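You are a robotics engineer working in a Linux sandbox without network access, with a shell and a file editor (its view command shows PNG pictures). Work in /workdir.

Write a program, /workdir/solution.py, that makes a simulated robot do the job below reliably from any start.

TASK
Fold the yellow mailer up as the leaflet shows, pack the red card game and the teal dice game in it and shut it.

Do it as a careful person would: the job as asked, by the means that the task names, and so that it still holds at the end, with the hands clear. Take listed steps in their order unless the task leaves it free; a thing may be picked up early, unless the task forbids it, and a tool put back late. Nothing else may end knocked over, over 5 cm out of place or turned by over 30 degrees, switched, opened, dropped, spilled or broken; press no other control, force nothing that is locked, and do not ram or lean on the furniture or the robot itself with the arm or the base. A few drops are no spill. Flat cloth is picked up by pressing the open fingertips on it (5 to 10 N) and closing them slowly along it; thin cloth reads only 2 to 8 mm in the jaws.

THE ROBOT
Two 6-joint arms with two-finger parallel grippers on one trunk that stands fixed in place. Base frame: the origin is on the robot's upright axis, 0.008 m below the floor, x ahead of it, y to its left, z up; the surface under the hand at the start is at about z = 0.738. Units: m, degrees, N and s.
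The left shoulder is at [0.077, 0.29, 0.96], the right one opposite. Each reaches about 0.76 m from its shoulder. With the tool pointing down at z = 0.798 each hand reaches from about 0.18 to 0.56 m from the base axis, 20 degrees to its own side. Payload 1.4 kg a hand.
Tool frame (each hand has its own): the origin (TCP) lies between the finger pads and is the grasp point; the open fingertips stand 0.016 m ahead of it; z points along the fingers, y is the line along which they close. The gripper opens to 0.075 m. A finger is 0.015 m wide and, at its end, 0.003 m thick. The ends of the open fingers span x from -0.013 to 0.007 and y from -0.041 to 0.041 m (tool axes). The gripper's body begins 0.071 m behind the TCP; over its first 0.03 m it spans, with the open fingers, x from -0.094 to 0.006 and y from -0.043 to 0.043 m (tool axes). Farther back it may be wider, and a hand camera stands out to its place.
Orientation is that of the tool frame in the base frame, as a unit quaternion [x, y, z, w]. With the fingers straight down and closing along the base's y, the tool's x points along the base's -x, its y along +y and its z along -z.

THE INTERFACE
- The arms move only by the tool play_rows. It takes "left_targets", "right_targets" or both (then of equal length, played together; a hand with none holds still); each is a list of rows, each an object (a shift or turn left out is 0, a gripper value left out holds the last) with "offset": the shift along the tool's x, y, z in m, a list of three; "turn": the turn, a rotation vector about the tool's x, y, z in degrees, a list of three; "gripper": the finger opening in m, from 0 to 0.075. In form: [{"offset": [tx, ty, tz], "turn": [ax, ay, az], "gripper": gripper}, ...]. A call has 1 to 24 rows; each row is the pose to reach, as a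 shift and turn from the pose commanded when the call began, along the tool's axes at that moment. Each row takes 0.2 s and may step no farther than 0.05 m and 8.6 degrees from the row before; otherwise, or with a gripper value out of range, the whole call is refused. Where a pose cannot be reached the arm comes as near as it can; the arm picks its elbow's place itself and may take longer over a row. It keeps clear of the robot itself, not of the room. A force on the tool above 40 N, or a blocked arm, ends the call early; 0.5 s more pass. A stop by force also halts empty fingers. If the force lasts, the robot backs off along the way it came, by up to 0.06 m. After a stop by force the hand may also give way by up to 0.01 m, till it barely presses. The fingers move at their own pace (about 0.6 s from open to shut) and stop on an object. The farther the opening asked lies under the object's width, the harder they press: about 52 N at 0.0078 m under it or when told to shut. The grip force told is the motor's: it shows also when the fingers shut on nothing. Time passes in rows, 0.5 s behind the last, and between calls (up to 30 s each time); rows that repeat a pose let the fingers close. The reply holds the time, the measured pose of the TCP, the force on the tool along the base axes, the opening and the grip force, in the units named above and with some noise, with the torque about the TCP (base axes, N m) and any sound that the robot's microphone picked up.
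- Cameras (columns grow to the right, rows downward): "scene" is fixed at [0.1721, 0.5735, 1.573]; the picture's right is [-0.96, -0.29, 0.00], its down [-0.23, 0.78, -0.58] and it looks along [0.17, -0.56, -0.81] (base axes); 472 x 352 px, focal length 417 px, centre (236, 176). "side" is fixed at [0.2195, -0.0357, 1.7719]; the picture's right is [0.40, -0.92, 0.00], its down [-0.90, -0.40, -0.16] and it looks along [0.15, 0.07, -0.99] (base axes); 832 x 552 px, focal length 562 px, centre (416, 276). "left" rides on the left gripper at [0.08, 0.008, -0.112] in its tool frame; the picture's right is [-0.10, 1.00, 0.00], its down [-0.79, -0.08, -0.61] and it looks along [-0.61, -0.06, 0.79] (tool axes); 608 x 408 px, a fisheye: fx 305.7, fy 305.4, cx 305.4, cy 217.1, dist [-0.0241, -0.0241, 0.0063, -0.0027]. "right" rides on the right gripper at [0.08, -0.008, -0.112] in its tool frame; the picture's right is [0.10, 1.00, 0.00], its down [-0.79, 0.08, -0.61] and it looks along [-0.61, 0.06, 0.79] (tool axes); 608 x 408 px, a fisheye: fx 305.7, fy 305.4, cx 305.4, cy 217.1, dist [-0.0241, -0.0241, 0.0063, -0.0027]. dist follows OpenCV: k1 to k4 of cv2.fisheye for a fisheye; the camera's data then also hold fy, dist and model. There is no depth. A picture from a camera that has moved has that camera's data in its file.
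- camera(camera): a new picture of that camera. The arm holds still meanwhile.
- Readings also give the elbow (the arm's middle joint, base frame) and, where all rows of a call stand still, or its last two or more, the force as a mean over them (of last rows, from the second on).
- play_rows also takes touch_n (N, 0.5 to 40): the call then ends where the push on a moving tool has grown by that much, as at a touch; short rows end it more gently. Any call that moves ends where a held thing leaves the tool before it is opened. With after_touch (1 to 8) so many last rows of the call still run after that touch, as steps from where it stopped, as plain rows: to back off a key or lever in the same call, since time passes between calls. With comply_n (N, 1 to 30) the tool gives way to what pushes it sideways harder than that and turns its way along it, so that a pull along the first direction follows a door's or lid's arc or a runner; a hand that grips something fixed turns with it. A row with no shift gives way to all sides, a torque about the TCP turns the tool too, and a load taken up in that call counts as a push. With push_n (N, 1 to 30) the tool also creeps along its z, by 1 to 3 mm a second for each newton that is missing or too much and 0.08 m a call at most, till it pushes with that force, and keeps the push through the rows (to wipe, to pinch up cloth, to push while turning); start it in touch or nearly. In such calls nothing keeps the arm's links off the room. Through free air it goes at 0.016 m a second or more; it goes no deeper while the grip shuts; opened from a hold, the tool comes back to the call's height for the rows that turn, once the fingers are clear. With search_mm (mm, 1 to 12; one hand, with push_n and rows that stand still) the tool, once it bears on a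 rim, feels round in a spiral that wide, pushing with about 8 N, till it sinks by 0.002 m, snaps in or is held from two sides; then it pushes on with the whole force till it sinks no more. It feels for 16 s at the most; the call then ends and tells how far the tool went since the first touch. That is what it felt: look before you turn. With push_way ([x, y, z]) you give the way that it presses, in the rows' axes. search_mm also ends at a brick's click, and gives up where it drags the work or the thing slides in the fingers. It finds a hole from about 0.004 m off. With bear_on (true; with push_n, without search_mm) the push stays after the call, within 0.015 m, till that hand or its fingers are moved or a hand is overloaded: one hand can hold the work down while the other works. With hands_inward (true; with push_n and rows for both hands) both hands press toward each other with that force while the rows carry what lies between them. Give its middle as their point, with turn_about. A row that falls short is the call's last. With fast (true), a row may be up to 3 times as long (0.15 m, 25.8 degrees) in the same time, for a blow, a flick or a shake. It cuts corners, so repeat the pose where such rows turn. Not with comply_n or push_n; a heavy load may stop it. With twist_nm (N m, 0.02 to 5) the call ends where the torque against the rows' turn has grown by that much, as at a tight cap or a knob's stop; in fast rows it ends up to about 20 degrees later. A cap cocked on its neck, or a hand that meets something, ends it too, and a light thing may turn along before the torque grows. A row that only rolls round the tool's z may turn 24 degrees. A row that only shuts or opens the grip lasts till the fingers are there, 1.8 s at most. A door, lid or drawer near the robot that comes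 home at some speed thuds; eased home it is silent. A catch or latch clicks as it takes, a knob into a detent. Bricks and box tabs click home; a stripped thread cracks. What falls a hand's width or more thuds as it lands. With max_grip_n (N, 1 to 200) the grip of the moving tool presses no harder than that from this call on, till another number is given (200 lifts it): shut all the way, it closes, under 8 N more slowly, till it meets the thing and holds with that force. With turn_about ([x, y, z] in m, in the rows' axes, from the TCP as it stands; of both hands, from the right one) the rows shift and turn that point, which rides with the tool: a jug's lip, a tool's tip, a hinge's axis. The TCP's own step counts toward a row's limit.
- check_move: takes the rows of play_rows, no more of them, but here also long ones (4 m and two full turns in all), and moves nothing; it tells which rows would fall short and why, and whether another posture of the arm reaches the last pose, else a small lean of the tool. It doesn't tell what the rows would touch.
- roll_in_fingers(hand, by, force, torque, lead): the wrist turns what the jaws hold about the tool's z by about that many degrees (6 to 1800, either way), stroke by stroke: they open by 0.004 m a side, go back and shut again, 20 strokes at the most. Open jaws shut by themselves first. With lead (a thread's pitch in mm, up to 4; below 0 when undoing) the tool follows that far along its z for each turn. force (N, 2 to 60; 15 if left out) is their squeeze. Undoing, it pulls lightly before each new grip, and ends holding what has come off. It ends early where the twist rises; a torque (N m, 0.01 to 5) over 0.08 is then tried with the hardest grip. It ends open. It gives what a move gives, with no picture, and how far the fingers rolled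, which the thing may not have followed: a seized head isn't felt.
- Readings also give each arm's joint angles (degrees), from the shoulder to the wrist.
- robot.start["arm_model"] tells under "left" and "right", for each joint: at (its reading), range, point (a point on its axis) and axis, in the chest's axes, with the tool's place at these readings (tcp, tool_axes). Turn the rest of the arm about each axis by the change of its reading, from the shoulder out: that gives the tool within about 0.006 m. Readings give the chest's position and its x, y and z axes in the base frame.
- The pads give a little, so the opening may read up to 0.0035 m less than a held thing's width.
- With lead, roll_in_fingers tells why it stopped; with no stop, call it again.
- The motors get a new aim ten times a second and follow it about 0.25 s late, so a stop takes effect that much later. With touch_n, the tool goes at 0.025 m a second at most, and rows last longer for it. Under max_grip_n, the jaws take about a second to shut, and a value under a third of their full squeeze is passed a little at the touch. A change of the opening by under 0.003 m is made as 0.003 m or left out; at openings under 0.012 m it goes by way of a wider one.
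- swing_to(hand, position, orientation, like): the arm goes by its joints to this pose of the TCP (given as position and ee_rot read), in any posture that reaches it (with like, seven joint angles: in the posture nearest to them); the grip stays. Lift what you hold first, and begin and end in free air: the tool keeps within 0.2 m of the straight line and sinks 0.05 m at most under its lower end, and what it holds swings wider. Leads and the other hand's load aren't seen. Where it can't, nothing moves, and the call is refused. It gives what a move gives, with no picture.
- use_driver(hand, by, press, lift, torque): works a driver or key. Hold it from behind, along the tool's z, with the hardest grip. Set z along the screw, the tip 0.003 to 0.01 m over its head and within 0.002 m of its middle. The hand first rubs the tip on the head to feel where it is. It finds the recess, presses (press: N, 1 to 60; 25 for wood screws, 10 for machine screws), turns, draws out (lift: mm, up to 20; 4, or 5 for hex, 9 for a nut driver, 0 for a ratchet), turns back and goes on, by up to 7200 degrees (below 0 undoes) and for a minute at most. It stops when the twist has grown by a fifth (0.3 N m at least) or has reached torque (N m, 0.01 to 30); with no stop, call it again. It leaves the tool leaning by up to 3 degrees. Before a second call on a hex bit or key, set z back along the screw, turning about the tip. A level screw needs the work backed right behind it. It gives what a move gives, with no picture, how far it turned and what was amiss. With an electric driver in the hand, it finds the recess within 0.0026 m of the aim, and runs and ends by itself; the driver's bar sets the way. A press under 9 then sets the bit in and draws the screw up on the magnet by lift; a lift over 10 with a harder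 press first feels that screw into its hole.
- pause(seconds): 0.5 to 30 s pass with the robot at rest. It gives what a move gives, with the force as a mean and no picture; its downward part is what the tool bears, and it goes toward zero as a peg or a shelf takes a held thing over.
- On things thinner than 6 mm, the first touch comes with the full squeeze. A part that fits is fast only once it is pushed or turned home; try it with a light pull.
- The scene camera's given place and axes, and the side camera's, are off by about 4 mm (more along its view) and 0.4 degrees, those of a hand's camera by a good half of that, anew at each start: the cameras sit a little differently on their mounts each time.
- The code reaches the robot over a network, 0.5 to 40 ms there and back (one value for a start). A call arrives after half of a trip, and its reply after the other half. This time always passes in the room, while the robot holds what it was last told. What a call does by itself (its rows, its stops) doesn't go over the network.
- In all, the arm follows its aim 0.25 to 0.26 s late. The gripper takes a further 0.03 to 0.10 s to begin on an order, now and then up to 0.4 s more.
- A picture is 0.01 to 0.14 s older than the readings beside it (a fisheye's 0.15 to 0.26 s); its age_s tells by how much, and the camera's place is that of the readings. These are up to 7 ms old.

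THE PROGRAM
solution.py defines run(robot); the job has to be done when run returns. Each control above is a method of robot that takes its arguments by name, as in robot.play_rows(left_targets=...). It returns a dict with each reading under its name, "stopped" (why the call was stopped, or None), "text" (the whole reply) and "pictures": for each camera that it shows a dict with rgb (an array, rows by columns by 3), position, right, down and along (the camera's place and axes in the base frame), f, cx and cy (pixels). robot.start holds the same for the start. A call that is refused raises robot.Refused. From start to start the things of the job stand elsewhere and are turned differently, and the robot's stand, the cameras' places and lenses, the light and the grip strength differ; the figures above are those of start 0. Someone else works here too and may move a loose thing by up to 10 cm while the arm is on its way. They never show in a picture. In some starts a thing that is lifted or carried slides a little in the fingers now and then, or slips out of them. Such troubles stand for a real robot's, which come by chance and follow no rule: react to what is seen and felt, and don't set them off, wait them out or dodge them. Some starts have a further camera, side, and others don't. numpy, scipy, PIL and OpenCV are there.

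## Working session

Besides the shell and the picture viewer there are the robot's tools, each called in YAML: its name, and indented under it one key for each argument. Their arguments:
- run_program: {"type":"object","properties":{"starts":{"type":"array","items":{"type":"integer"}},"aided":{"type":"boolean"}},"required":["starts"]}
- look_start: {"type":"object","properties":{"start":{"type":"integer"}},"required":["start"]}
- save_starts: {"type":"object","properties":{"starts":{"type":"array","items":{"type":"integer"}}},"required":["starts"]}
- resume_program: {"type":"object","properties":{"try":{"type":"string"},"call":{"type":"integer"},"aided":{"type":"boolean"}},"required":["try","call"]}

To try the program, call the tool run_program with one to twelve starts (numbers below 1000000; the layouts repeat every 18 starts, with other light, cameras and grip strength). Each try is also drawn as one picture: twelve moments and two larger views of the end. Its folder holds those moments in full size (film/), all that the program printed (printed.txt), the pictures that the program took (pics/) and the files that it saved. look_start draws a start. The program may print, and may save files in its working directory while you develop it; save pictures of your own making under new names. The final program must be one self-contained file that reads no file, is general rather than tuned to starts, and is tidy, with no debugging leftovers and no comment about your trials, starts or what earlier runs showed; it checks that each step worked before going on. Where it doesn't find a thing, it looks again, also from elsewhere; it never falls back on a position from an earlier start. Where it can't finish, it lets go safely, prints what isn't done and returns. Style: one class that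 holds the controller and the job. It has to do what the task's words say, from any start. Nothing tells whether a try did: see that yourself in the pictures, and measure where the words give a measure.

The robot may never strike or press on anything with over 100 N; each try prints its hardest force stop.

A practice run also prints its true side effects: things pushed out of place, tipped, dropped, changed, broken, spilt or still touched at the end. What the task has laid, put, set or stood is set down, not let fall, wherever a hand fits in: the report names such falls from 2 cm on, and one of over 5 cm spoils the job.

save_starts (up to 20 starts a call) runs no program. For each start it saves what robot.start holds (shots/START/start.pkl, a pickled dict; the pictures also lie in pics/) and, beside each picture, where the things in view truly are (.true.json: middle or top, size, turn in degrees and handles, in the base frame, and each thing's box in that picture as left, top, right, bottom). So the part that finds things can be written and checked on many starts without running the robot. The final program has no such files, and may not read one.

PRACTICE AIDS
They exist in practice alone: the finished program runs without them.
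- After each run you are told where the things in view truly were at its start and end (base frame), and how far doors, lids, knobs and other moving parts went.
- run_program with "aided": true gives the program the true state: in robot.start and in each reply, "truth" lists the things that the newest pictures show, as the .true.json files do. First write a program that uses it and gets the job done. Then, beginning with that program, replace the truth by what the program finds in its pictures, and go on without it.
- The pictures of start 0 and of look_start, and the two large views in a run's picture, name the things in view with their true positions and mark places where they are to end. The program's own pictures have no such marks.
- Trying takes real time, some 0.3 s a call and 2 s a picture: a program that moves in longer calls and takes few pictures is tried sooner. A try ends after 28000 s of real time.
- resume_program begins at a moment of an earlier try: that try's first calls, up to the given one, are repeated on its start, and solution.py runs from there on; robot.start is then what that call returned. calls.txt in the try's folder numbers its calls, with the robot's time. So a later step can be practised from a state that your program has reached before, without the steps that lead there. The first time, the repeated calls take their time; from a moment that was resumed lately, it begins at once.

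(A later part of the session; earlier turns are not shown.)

```bash
cd /workdir && ls && wc -l src/*.py *.py
```

```text
base0.py
build.py
cal1.pkl
cal1.py
cal2.pkl
cal2.py
cal3.py
cal4.py
core.py
d1.py
d2.py
dry.py
e1.py
e2.py
e3.py
e4.py
e5.py
e6.py
e7.py
e8.py
e9.py
fake.py
fr.py
k1.py
k2.py
kin0.py
lag.py
last.sh
lib_dev.py
mont.py
offl.py
pics
runs
shots
show.sh
solution.py
src
start0
t.py
t1.py
t2.pkl
t2.py
t3.py
t4.py
v
    72 src/dev.py
   299 src/p1_head.py
   179 src/p2_ctl.py
   192 src/p3_vis.py
   115 src/p4_job.py
    83 base0.py
    11 build.py
    58 cal1.py
    20 cal2.py
    27 cal3.py
    17 cal4.py
   857 core.py
    17 d1.py
     8 d2.py
    50 dry.py
    25 e1.py
    23 e2.py
    19 e3.py
    21 e4.py
    20 e5.py
    22 e6.py
    27 e7.py
    24 e8.py
     8 e9.py
    40 fake.py
     9 fr.py
    14 k1.py
    17 k2.py
    19 kin0.py
    18 lag.py
    16 lib_dev.py
    13 mont.py
    21 offl.py
   866 solution.py
    12 t.py
    19 t1.py
    25 t2.py
     3 t3.py
    10 t4.py
  3296 total
```

```bash
cd /workdir && cat src/p1_head.py src/p2_ctl.py
```

```text
"""Fold a roll-end mailer from its flat blank, pack two games into it and shut it.

Lengths are in mm and angles in degrees. The mailer's frame sits on the table under the middle of
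its floor: u runs toward the lid, v to the left, w up. A waypoint of a hand is written for the left
hand and mirrored for the right one, so that positive v always means the hand's own side.
"""
import cv2
import numpy as np
from scipy.ndimage import map_coordinates
from scipy.optimize import least_squares
from scipy.spatial.transform import Rotation

X, Y, Z = np.eye(3)
LEFT, RIGHT = 1, -1
HAND = {LEFT: 'left', RIGHT: 'right'}
DOWN = np.diag([-1.0, 1.0, -1.0])
FINGERTIP = 16.0
OPEN = 75.0
JOINT_RANGE = np.array([[-148, -88, 2, -88, 2, -118], [173, 118, 175, 88, 178, 118]], float)
JOINT_LAG = np.array([0.25, 0.82, 0.47, 0.44, 0.53, 0.43])
JOINT_STIFFNESS = np.array([72, 72, 72, 10, 12, 12.0])  # N m per radian
FLEX = 0.09  # how much the links bend, unseen, for each degree that a joint gives way
TABLE_GUESS = 730.0

# Errors of an arm: six joint offsets, shift of its base, sag of shoulder and wrist, seat of its camera.
ARM_ERROR = np.r_[np.zeros(9), 1.2, 8.5, np.zeros(6)]
ARM_SPREAD = np.r_[1.5, 1.5, 1.5, 3, 3, 3, 12, 6, 6, 1.0, 3.0, 3, 3, 3, 0.3, 0.3, 0.3]

CARD = 3.0
HALF_DEPTH, HALF_WIDTH, HEIGHT = 64.0, 93.5, 60.5
EAR_HINGE, EAR_TIP, SIDE_TIP, WING_HINGE, LID_LENGTH = 90.0, 148.5, 215.0, 82.0, 125.5


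def both_sides(half):
    return half + [(u, -v) for u, v in reversed(half)]


def blank_panels():
    """Each panel of the flat blank: its parent, a point of its crease, the way it extends, its outline."""
    panels = {
        'floor': (None, (0, 0), (1, 0), both_sides([(-64, 93.5), (64, 93.5)])),
        'front': ('floor', (-64, 0), (-1, 0), both_sides([(-64, 90), (-123, 90), (-123, 10), (-114, 4)])),
        'back': ('floor', (64, 0), (1, 0), both_sides([(64, 90), (123.5, 90)])),
        'lid': ('back', (123.5, 0), (1, 0), both_sides([(123.5, 82), (249, 82)])),
        'tuck': ('lid', (249, 0), (1, 0), both_sides([(249, 78), (281, 78), (295, 72), (301, 58)])),
    }
    ear = [(67, 90), (67, 144), (71, 148.5), (106, 148.5), (119, 123), (121, 90)]
    tab = [(62, 159), (59.5, 215), (46, 215), (45, 218), (23, 218), (22, 215)]
    wing = [(126, 82), (128, 92), (133, 101), (142, 110), (156, 120), (178, 131.5), (225, 131.5), (241.5, 82)]
    for side in HAND:
        for name, parent, crease, outline in (
                ('outer', 'floor', 93.5, [(-66, 93.5), (66, 93.5), (66, 152.5), (-66, 152.5)]),
                ('top', ('outer', side), 152.5, [(-62, 152.5), (62, 152.5), (62, 159), (-62, 159)]),
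                ('inner', ('top', side), 159, tab + [(-u, v) for u, v in reversed(tab)]),
                ('front ear', 'front', 90, [(-u, v) for u, v in ear]),
                ('back ear', 'back', 90, ear),
                ('wing', 'lid', 82, wing)):
            panels[name, side] = (parent, (0, side * crease), (0, side), [(u, side * v) for u, v in outline])
    return panels


PANELS = blank_panels()
NAMES = list(PANELS)
# The mailer's state is x, y, table height, yaw and then the fold angle of each panel; FOLD indexes these.
FOLD = {name: 3 + i for i, name in enumerate(NAMES) if i}


def blank_chart():
    """Which panel lies at each half millimetre of the flat blank (-1 for none)."""
    chart = np.full((1280, 1280), -1, np.int32)
    for i, (_, _, _, outline) in enumerate(PANELS.values()):
        cv2.fillPoly(chart, [np.round(np.array(outline)[:, ::-1] * 2 + 640).astype(np.int32)], i)
    return chart


def blank_rims(spacing=5.0):
    """Samples along the rims of all panels: panel number, place and outward direction in the flat blank."""
    samples = []
    for i, (_, _, _, outline) in enumerate(PANELS.values()):
        corners = np.c_[outline, np.full(len(outline), CARD / 2)]
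        following = np.roll(corners, -1, 0)
        winding = np.sign(np.cross(corners, following)[:, 2].sum())
        for a, b in zip(corners, following):
            count = int(np.linalg.norm(b - a) / spacing)
            outward = winding * np.cross(unit(b - a), Z)
            samples += [(i, a + (b - a) * (k + 0.5) / count, outward) for k in range(count)]
    return [np.array(column) for column in zip(*samples)]


def hangs_on(name, crease):
    return name == crease or (name is not None and hangs_on(PANELS[name][0], crease))


def unit(vector):
    return vector / (np.linalg.norm(vector, axis=-1, keepdims=True) + 1e-12)


def turn(axis, angle=1.0):
    return cv2.Rodrigues(np.radians(angle) * np.asarray(axis, float))[0]


def pose(axes=np.eye(3), origin=(0, 0, 0)):
    matrix = np.eye(4)
    matrix[:3, :3], matrix[:3, 3] = axes, origin
    return matrix


def carry(matrix, points):
    return np.asarray(points, float) @ matrix[:3, :3].T + matrix[:3, 3]


def nudged(matrix, change):
    """The pose shifted by change[:3] and turned about its own origin by change[3:], along the base axes."""
    return pose(turn(change[3:]) @ matrix[:3, :3], matrix[:3, 3] + change[:3])


def difference(a, b):
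    return np.r_[a[:3, 3] - b[:3, 3], Rotation.from_matrix(a[:3, :3] @ b[:3, :3].T).as_rotvec(degrees=True)]


def polar(radius, angle):
    return radius * np.cos(np.radians(angle)), radius * np.sin(np.radians(angle))


CHART = blank_chart()
RIM_PANEL, RIM_PLACE, RIM_OUTWARD = blank_rims()
MOVED_BY = np.array([[hangs_on(name, crease) for crease in NAMES] for name in NAMES])


def mailer_frame(state):
    return pose(turn(Z, state[3]), state[:3])


def panel_poses(state):
    """The pose that takes each panel from the flat blank to the base frame, and its crease's point and axis."""
    poses, pivots, axes = [mailer_frame(state)], [state[:3]], [Z]
    for name in NAMES[1:]:
        parent, point, way, _ = PANELS[name]
        above, pivot, axis = poses[NAMES.index(parent)], np.r_[point, CARD / 2], np.r_[way[1], -way[0], 0]
        bend = turn(axis, state[FOLD[name]])
        poses.append(above @ pose(bend, pivot - bend @ pivot))
        pivots.append(carry(above, pivot))
        axes.append(above[:3, :3] @ axis)
    return np.array(poses), np.array(pivots), np.array(axes)


def first_hit(poses, eye, rays):
    """For each ray from the eye, the nearest panel that it meets (-1 for none) and how far away."""
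    start = np.einsum('pji,pj->pi', poses[:, :3, :3], eye - poses[:, :3, 3])[:, None]
    way = rays @ poses[:, :3, :3]
    reach = (CARD / 2 - start[..., 2]) / (way[..., 2] + 1e-12)
    cell = np.clip((start[..., :2] + reach[..., None] * way[..., :2]) * 2 + 640.5, 0, 1279).astype(int)
    met = (CHART[cell[..., 0], cell[..., 1]] == np.arange(len(poses))[:, None]) & (reach > 0)
    reach = np.where(met, reach, 1e6)
    return np.where(met.any(0), reach.argmin(0), -1), reach.min(0)


def arm_chain(side, joints):
    """The tool's pose at these joint angles, and the places of shoulder, elbow and both wrist joints."""
    axes = turn(Z, -side * joints[0])
    places = [np.array([60.0, 300.0 * side, 960.0]) + axes @ [20, 0, 0]]
    for angle, link in ((joints[1], [0, 0, 264]), (joints[2] - 90, [245, 0, 60]), (joints[3], [74, 0, 0])):
        axes = axes @ turn(Y, angle)
        places.append(places[-1] + axes @ link)
    axes = axes @ turn(Z, side * (joints[4] - 90)) @ turn(X, -side * joints[5]) @ turn(Y, 90)
    return pose(axes, places[-1] + axes @ [44, 0, 166.4]), places


def arm_joints(side, tool):
    """The joint angles that put the tool at this pose, whatever their ranges."""
    axes = tool[:3, :3]
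    wrist = carry(tool, [-44, 0, -166.4]) - [60, 300 * side, 960]
    heading = np.degrees(np.arctan2(wrist[1], wrist[0]))
    plane = turn(Z, heading)
    along = plane.T @ axes[:, 2]
    yaw, pitch = np.degrees([np.arcsin(np.clip(along[1], -1, 1)), np.arctan2(-along[2], along[0])])
    hand = plane @ turn(Y, pitch)
    rest = (hand @ turn(Z, yaw)).T @ axes @ turn(Y, -90)
    out, _, up = plane.T @ (wrist - hand @ [74, 0, 0]) - [20, 0, 0]
    upper, fore, span = 264.0, np.hypot(245, 60), np.hypot(out, up)
    lift = np.arccos(np.clip((upper ** 2 + span ** 2 - fore ** 2) / (2 * upper * span), -1, 1))
    bend = np.arccos(np.clip((upper ** 2 + fore ** 2 - span ** 2) / (2 * upper * fore), -1, 1))
    shoulder = 90 - np.degrees(np.arctan2(up, out) + lift)
    elbow = 180 - np.degrees(bend - np.arctan2(60, 245))
    roll = np.degrees(np.arctan2(rest[2, 1], rest[1, 1]))
    return np.array([-side * heading, shoulder, elbow, pitch - shoulder - elbow + 90, 90 + side * yaw, -side * roll])


def joint_errors(joints, error):
    """How far each joint truly stands beyond its reading: an offset, and sag under the hand's weight."""
    upper, fore, hand = np.radians(np.cumsum(joints[1:4]) - [0, 90, 90])
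    overhang = (0.074 + 0.03 * np.sin(np.radians(joints[4]))) * np.cos(hand)
    stretch = 0.264 * np.sin(upper) + 0.25 * np.cos(fore) + overhang
    return error[:6] + [0, error[9] * (stretch - 0.35), 0, error[10] * (overhang - 0.05), 0, 0]


def true_tool(side, joints, error):
    return pose(origin=error[6:9]) @ arm_chain(side, joints + joint_errors(joints, error))[0]


def joints_for(side, tool, error):
    """The readings at which the tool truly has this pose."""
    true = arm_joints(side, pose(origin=-error[6:9]) @ tool)
    return true - joint_errors(true - error[:6], error)


def levers(side, joints, pad):
    """How far a fingertip, pad mm out from the tool's middle, moves (m) for a radian of each joint."""
    tips = [carry(arm_chain(side, joints + step)[0], [0, side * pad, FINGERTIP]) for step in np.eye(7, 6) * 0.01]
    return np.degrees(np.array(tips[:6]) - tips[6]) / 10


def hand_parts(side, gap):
    """The corners of the convex parts of a hand in its tool frame: fingers, rail, motor and camera."""
    def block(xs, ys, zs):
        return np.array([(x, y, z) for x in xs for y in ys for z in zs], float)

    levels = ((16, -5, 3), (-6, -27, 6.5), (-45, -92, 20), (-58, -92, 22))
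    parts = [np.vstack([block((6, back), (jaw * gap / 2, jaw * (gap / 2 + thick)), [z]) for z, back, thick in pair])
             for jaw in (1, -1) for pair in zip(levels, levels[1:])]
    return parts + [block((-94, 6), (-43, 43), (-58, -80)), block((-72, -16), (-28, 28), (-80, -195)),
                    block((64, 98), (side * 7 - 17, side * 7 + 17), (-104, -136))]


def project(view, points):
    """The pixels (column, row) at which a camera sees these points of the base frame."""
    lens = view['lens']
    x, y, z = np.moveaxis((points - view['pose'][:3, 3]) @ view['pose'][:3, :3], -1, 0)
    if lens.get('model') == 'fisheye':
        radius = np.hypot(x, y) + 1e-9
        angle = np.minimum(np.arctan2(radius, z), 1.5)
        scale = angle * np.polyval(np.r_[np.asarray(lens['dist'])[::-1], 1], angle ** 2) / radius
    else:
        scale = 1 / np.maximum(z, 1.0)
    return np.stack([lens['cx'] + lens['f'] * scale * x, lens['cy'] + lens.get('fy', lens['f']) * scale * y], -1)


def sample(image, pixels, outside=0.0):
    return map_coordinates(image, [pixels[..., 1], pixels[..., 0]], order=1, cval=outside)


def ramp(value, low, high):
    return np.clip((value - low) / (high - low), 0, 1)


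def at(u, v, w, tilt=0.0, pitch=0.0, yaw=0.0, gap=0.0, finger=0.0, force=(0, 0, 0)):
    """A waypoint: where a fingertip is in the mailer's frame, how the hand is held and what it pushes with (N).

    tilt leans the hand out to its own side, pitch leans it back toward the robot, and yaw swings its
    camera from the robot's side outward. finger picks the pad that is meant: +1 the outer one (the far
    one at yaw 90), -1 the other one, 0 the middle between them.
    """
    return np.array([u, v, w, tilt, pitch, yaw, gap, finger, *force], float)


def pushing(u=0.0, v=0.0, w=0.0):
    return at(0, 0, 0, force=(u, v, w))


def unloaded(point):
    return np.r_[point[:8], 0, 0, 0]


def tool_at(side, frame, point):
    u, v, w, tilt, pitch, yaw, gap, finger = point[:8]
    axes = turn(X, -side * tilt) @ turn(Y, -pitch) @ turn(Z, -side * yaw) @ DOWN
    return frame @ pose(axes, [u, side * v, w] - axes @ [0, side * finger * gap / 2, FINGERTIP])


def standing(point):
    """The waypoint raised so that its height is that of the fingertips' lowest corner."""
    corners = carry(tool_at(LEFT, np.eye(4), point), np.vstack(hand_parts(LEFT, point[6])[:6]))
    return point + at(0, 0, point[2] - corners[:, 2].min())


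def waypoint_of(side, frame, tool, gap, finger=0.0, force=(0, 0, 0)):
    local = np.linalg.inv(frame) @ tool
    u, v, w = carry(local, [0, side * finger * gap / 2, FINGERTIP])
    tilt, pitch, yaw = Rotation.from_matrix(local[:3, :3] @ DOWN).as_euler('XYZ', degrees=True)
    return at(u, side * v, w, -side * tilt, -pitch, -side * yaw, gap, finger, force)


def swung(point, crease, angle, share=0.0):
    """A waypoint and its force carried round a crease; the hand turns along by this share of the angle."""
    _, place, way, _ = PANELS[crease if crease in PANELS else (crease, LEFT)]
    pivot, axis = np.r_[place, CARD / 2], np.array([way[1], -way[0], 0])
    bend = turn(axis, angle)
    axes = turn(axis, share * angle) @ tool_at(LEFT, np.eye(4), point)[:3, :3]
    held = waypoint_of(LEFT, np.eye(4), pose(axes), 0)[3:6]
    return np.r_[pivot + bend @ (point[:3] - pivot), held, point[6:8], bend @ point[8:]]


def viewpoint(eye, subject):
    """The waypoint that puts a hand's camera at eye, with the subject just above the open fingers."""
    u, v, w = np.subtract(subject, eye)
    axes = turn(Z, np.degrees(np.arctan2(v, u))) @ turn(Y, 22 - np.degrees(np.arctan2(np.hypot(u, v), -w))) @ DOWN
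    return waypoint_of(LEFT, np.eye(4), pose(axes, eye - axes @ [80, 7, -112]), OPEN)


class MailerJob:
    """Controller, perception and the steps of the job."""

    def __init__(self, robot):
        self.robot = robot
        self.reading = robot.start
        self.error = {side: ARM_ERROR.copy() for side in HAND}
        self.lag = {side: np.array([-JOINT_LAG, JOINT_LAG]) for side in HAND}
        self.heading = {side: np.zeros(6) for side in HAND}
        self.command = {side: self.read_tool(side) for side in HAND}
        self.aim = {side: self.read_joints(side) for side in HAND}
        self.gap = {side: OPEN for side in HAND}
        self.pad = {side: 0.0 for side in HAND}
        self.force = {side: np.zeros(3) for side in HAND}
        self.strain = {side: np.zeros(6) for side in HAND}
        self.state = np.r_[0, 0, TABLE_GUESS, np.zeros(len(NAMES))]

    # ---- Readings and motion

    @property
    def frame(self):
        return mailer_frame(self.state)

    def read_tool(self, side):
        axes = Rotation.from_quat(self.reading[HAND[side] + '_ee_rot']).as_matrix()
        return pose(axes, 1000 * np.asarray(self.reading[HAND[side] + '_position']))

    def read_joints(self, side):
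        return arm_joints(side, self.read_tool(side))

    def read_gap(self, side):
        return 1000 * self.reading[HAND[side] + '_width']

    def give(self, side):
        """How far each joint is held back from its command by more than its own friction."""
        return arm_joints(side, self.command[side]) - self.read_joints(side) - self.friction(side)

    def friction(self, side):
        share = (self.heading[side] + 1) / 2
        return (1 - share) * self.lag[side][0] + share * self.lag[side][1]

    def tool(self, side):
        return true_tool(side, self.read_joints(side) - FLEX * self.give(side), self.error[side])

    def where(self, side, finger=0.0):
        """The waypoint at which a hand truly is."""
        return waypoint_of(side, self.frame, self.tool(side), self.read_gap(side), finger)

    def target(self, side, finger=0.0):
        """The waypoint to which a hand was last sent."""
        tool = true_tool(side, self.aim[side], self.error[side])
        return waypoint_of(side, self.frame, tool, self.gap[side], finger, self.force[side])

    def felt(self, side):
        """The force with which a hand pushes, along its waypoint's axes, from how far its joints give way."""
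        give = self.give(side)
        doubt = 0.3 + 0.1 * np.abs(give)
        yielding = np.degrees(levers(side, self.read_joints(side), self.pad[side]) / JOINT_STIFFNESS[:, None])
        force = np.linalg.lstsq(yielding / doubt[:, None], give / doubt, rcond=None)[0]
        return force @ self.frame[:3, :3] * [1, side, 1]

    def swing(self, side, point):
        """Go to a waypoint in free air by an absolute command, after which the commanded pose is known."""
        self.aim[side] = joints_for(side, tool_at(side, self.frame, point), self.error[side])
        tool = self.command[side] = arm_chain(side, self.aim[side])[0]
        self.heading[side] = np.zeros(6)
        self.reading = self.robot.swing_to(hand=HAND[side], position=(tool[:3, 3] / 1000).tolist(),
                                           orientation=Rotation.from_matrix(tool[:3, :3]).as_quat().tolist())

    def go(self, paths, step=25.0, **options):
        """Lead the hands through their waypoints together, by at most step mm a row."""
        count = max(map(len, paths.values()))
        paths = {side: np.array([self.target(side, path[0][7]), *path, *[path[-1]] * (count - len(path))])
                 for side, path in paths.items()}
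        rows = {side: [] for side in paths}
        for leg in np.diff(list(paths.values()), axis=1).swapaxes(0, 1):
            length = np.linalg.norm(leg[:, :3], axis=1) + np.abs(leg[:, 6]) / 2 + 2 * np.linalg.norm(leg[:, 8:], axis=1)
            count = int(max(length.max() / step, np.linalg.norm(leg[:, 3:6], axis=1).max() / 6)) + 1
            for change, (side, path) in zip(leg, paths.items()):
                start = rows[side][-1] if rows[side] else path[0]
                rows[side] += [start + change * (k + 1) / count for k in range(count)]
        return self.play({side: [self.lead(side, row) for row in rows[side]] for side in rows}, **options)

    def lead(self, side, point):
        """The command for a waypoint: each soft joint is sent on by what the push and its friction hold it back."""
        joints = joints_for(side, tool_at(side, self.frame, point), self.error[side])
        joints = np.clip(joints, JOINT_RANGE[0] + [2, 2, 18, 2, 3, 2], JOINT_RANGE[1] - 2)
        force = self.frame[:3, :3] @ (point[8:] * [1, side, 1])
        self.pad[side] = point[6] * point[7] / 2
        strain = (1 + FLEX) * np.degrees(levers(side, joints, self.pad[side]) @ force / JOINT_STIFFNESS)
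        change = joints + strain - self.aim[side] - self.strain[side]
        self.heading[side] = np.clip(self.heading[side] + change / 0.12, -1, 1)
        self.aim[side], self.strain[side], self.gap[side], self.force[side] = joints, strain, point[6], point[8:]
        joints = joints + strain + self.friction(side)
        return arm_chain(side, np.clip(joints, JOINT_RANGE[0] + 1, JOINT_RANGE[1] - 1))[0], point[6]

    def play(self, plan, **options):
        """Send lists of (pose, gap) to the arms; False if the robot ended the move early."""
        rows = {side: [(self.command[side], None)] for side in plan}
        for entries in zip(*plan.values()):
            steps = [difference(tool, rows[side][-1][0]) for side, (tool, _) in zip(plan, entries)]
            count = int(max(max(np.linalg.norm(s[:3]) / 48, np.linalg.norm(s[3:]) / 8.4) for s in steps)) + 1
            for side, step, (_, gap) in zip(plan, steps, entries):
                start = rows[side][-1][0]
                rows[side] += [(nudged(start, step * (k + 1) / count), gap) for k in range(count)]
        for first in range(1, max(map(len, rows.values())), 24):
            targets = {}
            for side in plan:
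                back = np.linalg.inv(self.command[side])
                steps = [(difference(back @ tool, np.eye(4)), gap) for tool, gap in rows[side][first:first + 24]]
                targets[HAND[side] + '_targets'] = [
                    {'offset': (s[:3] / 1000).tolist(), 'turn': s[3:].tolist(),
                     'gripper': float(np.clip(gap, 0, OPEN)) / 1000} for s, gap in steps]
                self.command[side] = rows[side][first + len(steps) - 1][0]
            self.reading = self.robot.play_rows(**targets, **options)
            if self.reading['stopped'] or 'out of reach' in self.reading['text']:
                for side in plan:
                    self.command[side], self.aim[side] = self.read_tool(side), self.read_joints(side)
                    self.heading[side], self.strain[side], self.force[side] = np.zeros(6), np.zeros(6), np.zeros(3)
                return False
        return True

    def learn_lag(self, side, trust):
        """After a move through free air, note by how much each joint has stayed behind its command."""
        behind = np.clip(arm_joints(side, self.command[side]) - self.read_joints(side), -2.5, 2.5)
        for way, lag in zip((-1, 1), self.lag[side]):
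            lag += trust * (behind - lag) * (way * self.heading[side] > 0.9)

    def settle(self, *sides, within=1.2):
        """In free air, creep up on the last waypoint until the fingertips are there."""
        for _ in range(3):
            plan = {}
            for side in sides:
                if np.linalg.norm((self.where(side) - self.target(side))[:3]) > within:
                    self.learn_lag(side, 0.8)
                    missing = self.aim[side] - self.read_joints(side)
                    self.heading[side] = np.where(np.abs(missing) > 0.08, np.sign(missing), self.heading[side])
                    plan[side] = [self.lead(side, self.target(side))]
            if not plan:
                break
            self.play(plan)

    def follow(self, side, path, stride=9.0, limit=4.0):
        """Bend something along a path, a stride at a time; the push grows by up to limit while the finger lags.

        Gives False if the finger stalls or comes off the path.
        """
        marks = np.r_[0, np.cumsum(np.linalg.norm(np.diff(path, axis=0)[:, :3], axis=1))]
        along = np.linspace(0, marks[-1], 200)
        points = np.array([np.interp(along, marks, column) for column in np.transpose(path)]).T
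        ways, push, done = unit(np.gradient(points[:, :3], axis=0)), 0.0, 0.0
        for _ in range(int(1.5 * marks[-1] / stride) + 4):
            goal = np.abs(along - done - stride).argmin()
            self.go({side: [points[goal] + pushing(*push * ways[goal])]}, step=7)
            offsets = self.where(side, points[goal, 7])[:3] - points[:, :3]
            nearest = np.linalg.norm(offsets, axis=1).argmin()
            done = along[nearest] + offsets[nearest] @ ways[nearest]
            if np.linalg.norm(np.cross(offsets[nearest], ways[nearest])) > 16:
                return False
            if done > marks[-1] - 2:
                return True
            push = np.clip(push + 0.1 * (along[goal] - done), -limit, limit)
        return False

    def land(self, points):
        """Lower fingertips gently onto their waypoints, and only then press."""
        self.go({side: [unloaded(point) + at(0, 0, 35)] for side, point in points.items()})
        self.go({side: [unloaded(point) + at(0, 0, 7)] for side, point in points.items()}, step=9)
        self.settle(*points, within=2.5)
        self.go({side: [unloaded(point), point] for side, point in points.items()}, step=8)

    def rise(self, *sides, height=40.0):
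        """Stop pushing and lift the fingertips straight up."""
        here = {side: unloaded(self.target(side)) for side in sides}
        self.go({side: [point, point + at(0, 0, height)] for side, point in here.items()}, step=15)

    def hover(self, points, height=90.0):
        self.go({side: [np.r_[point[:2], height, unloaded(point)[3:]]] for side, point in points.items()})
```

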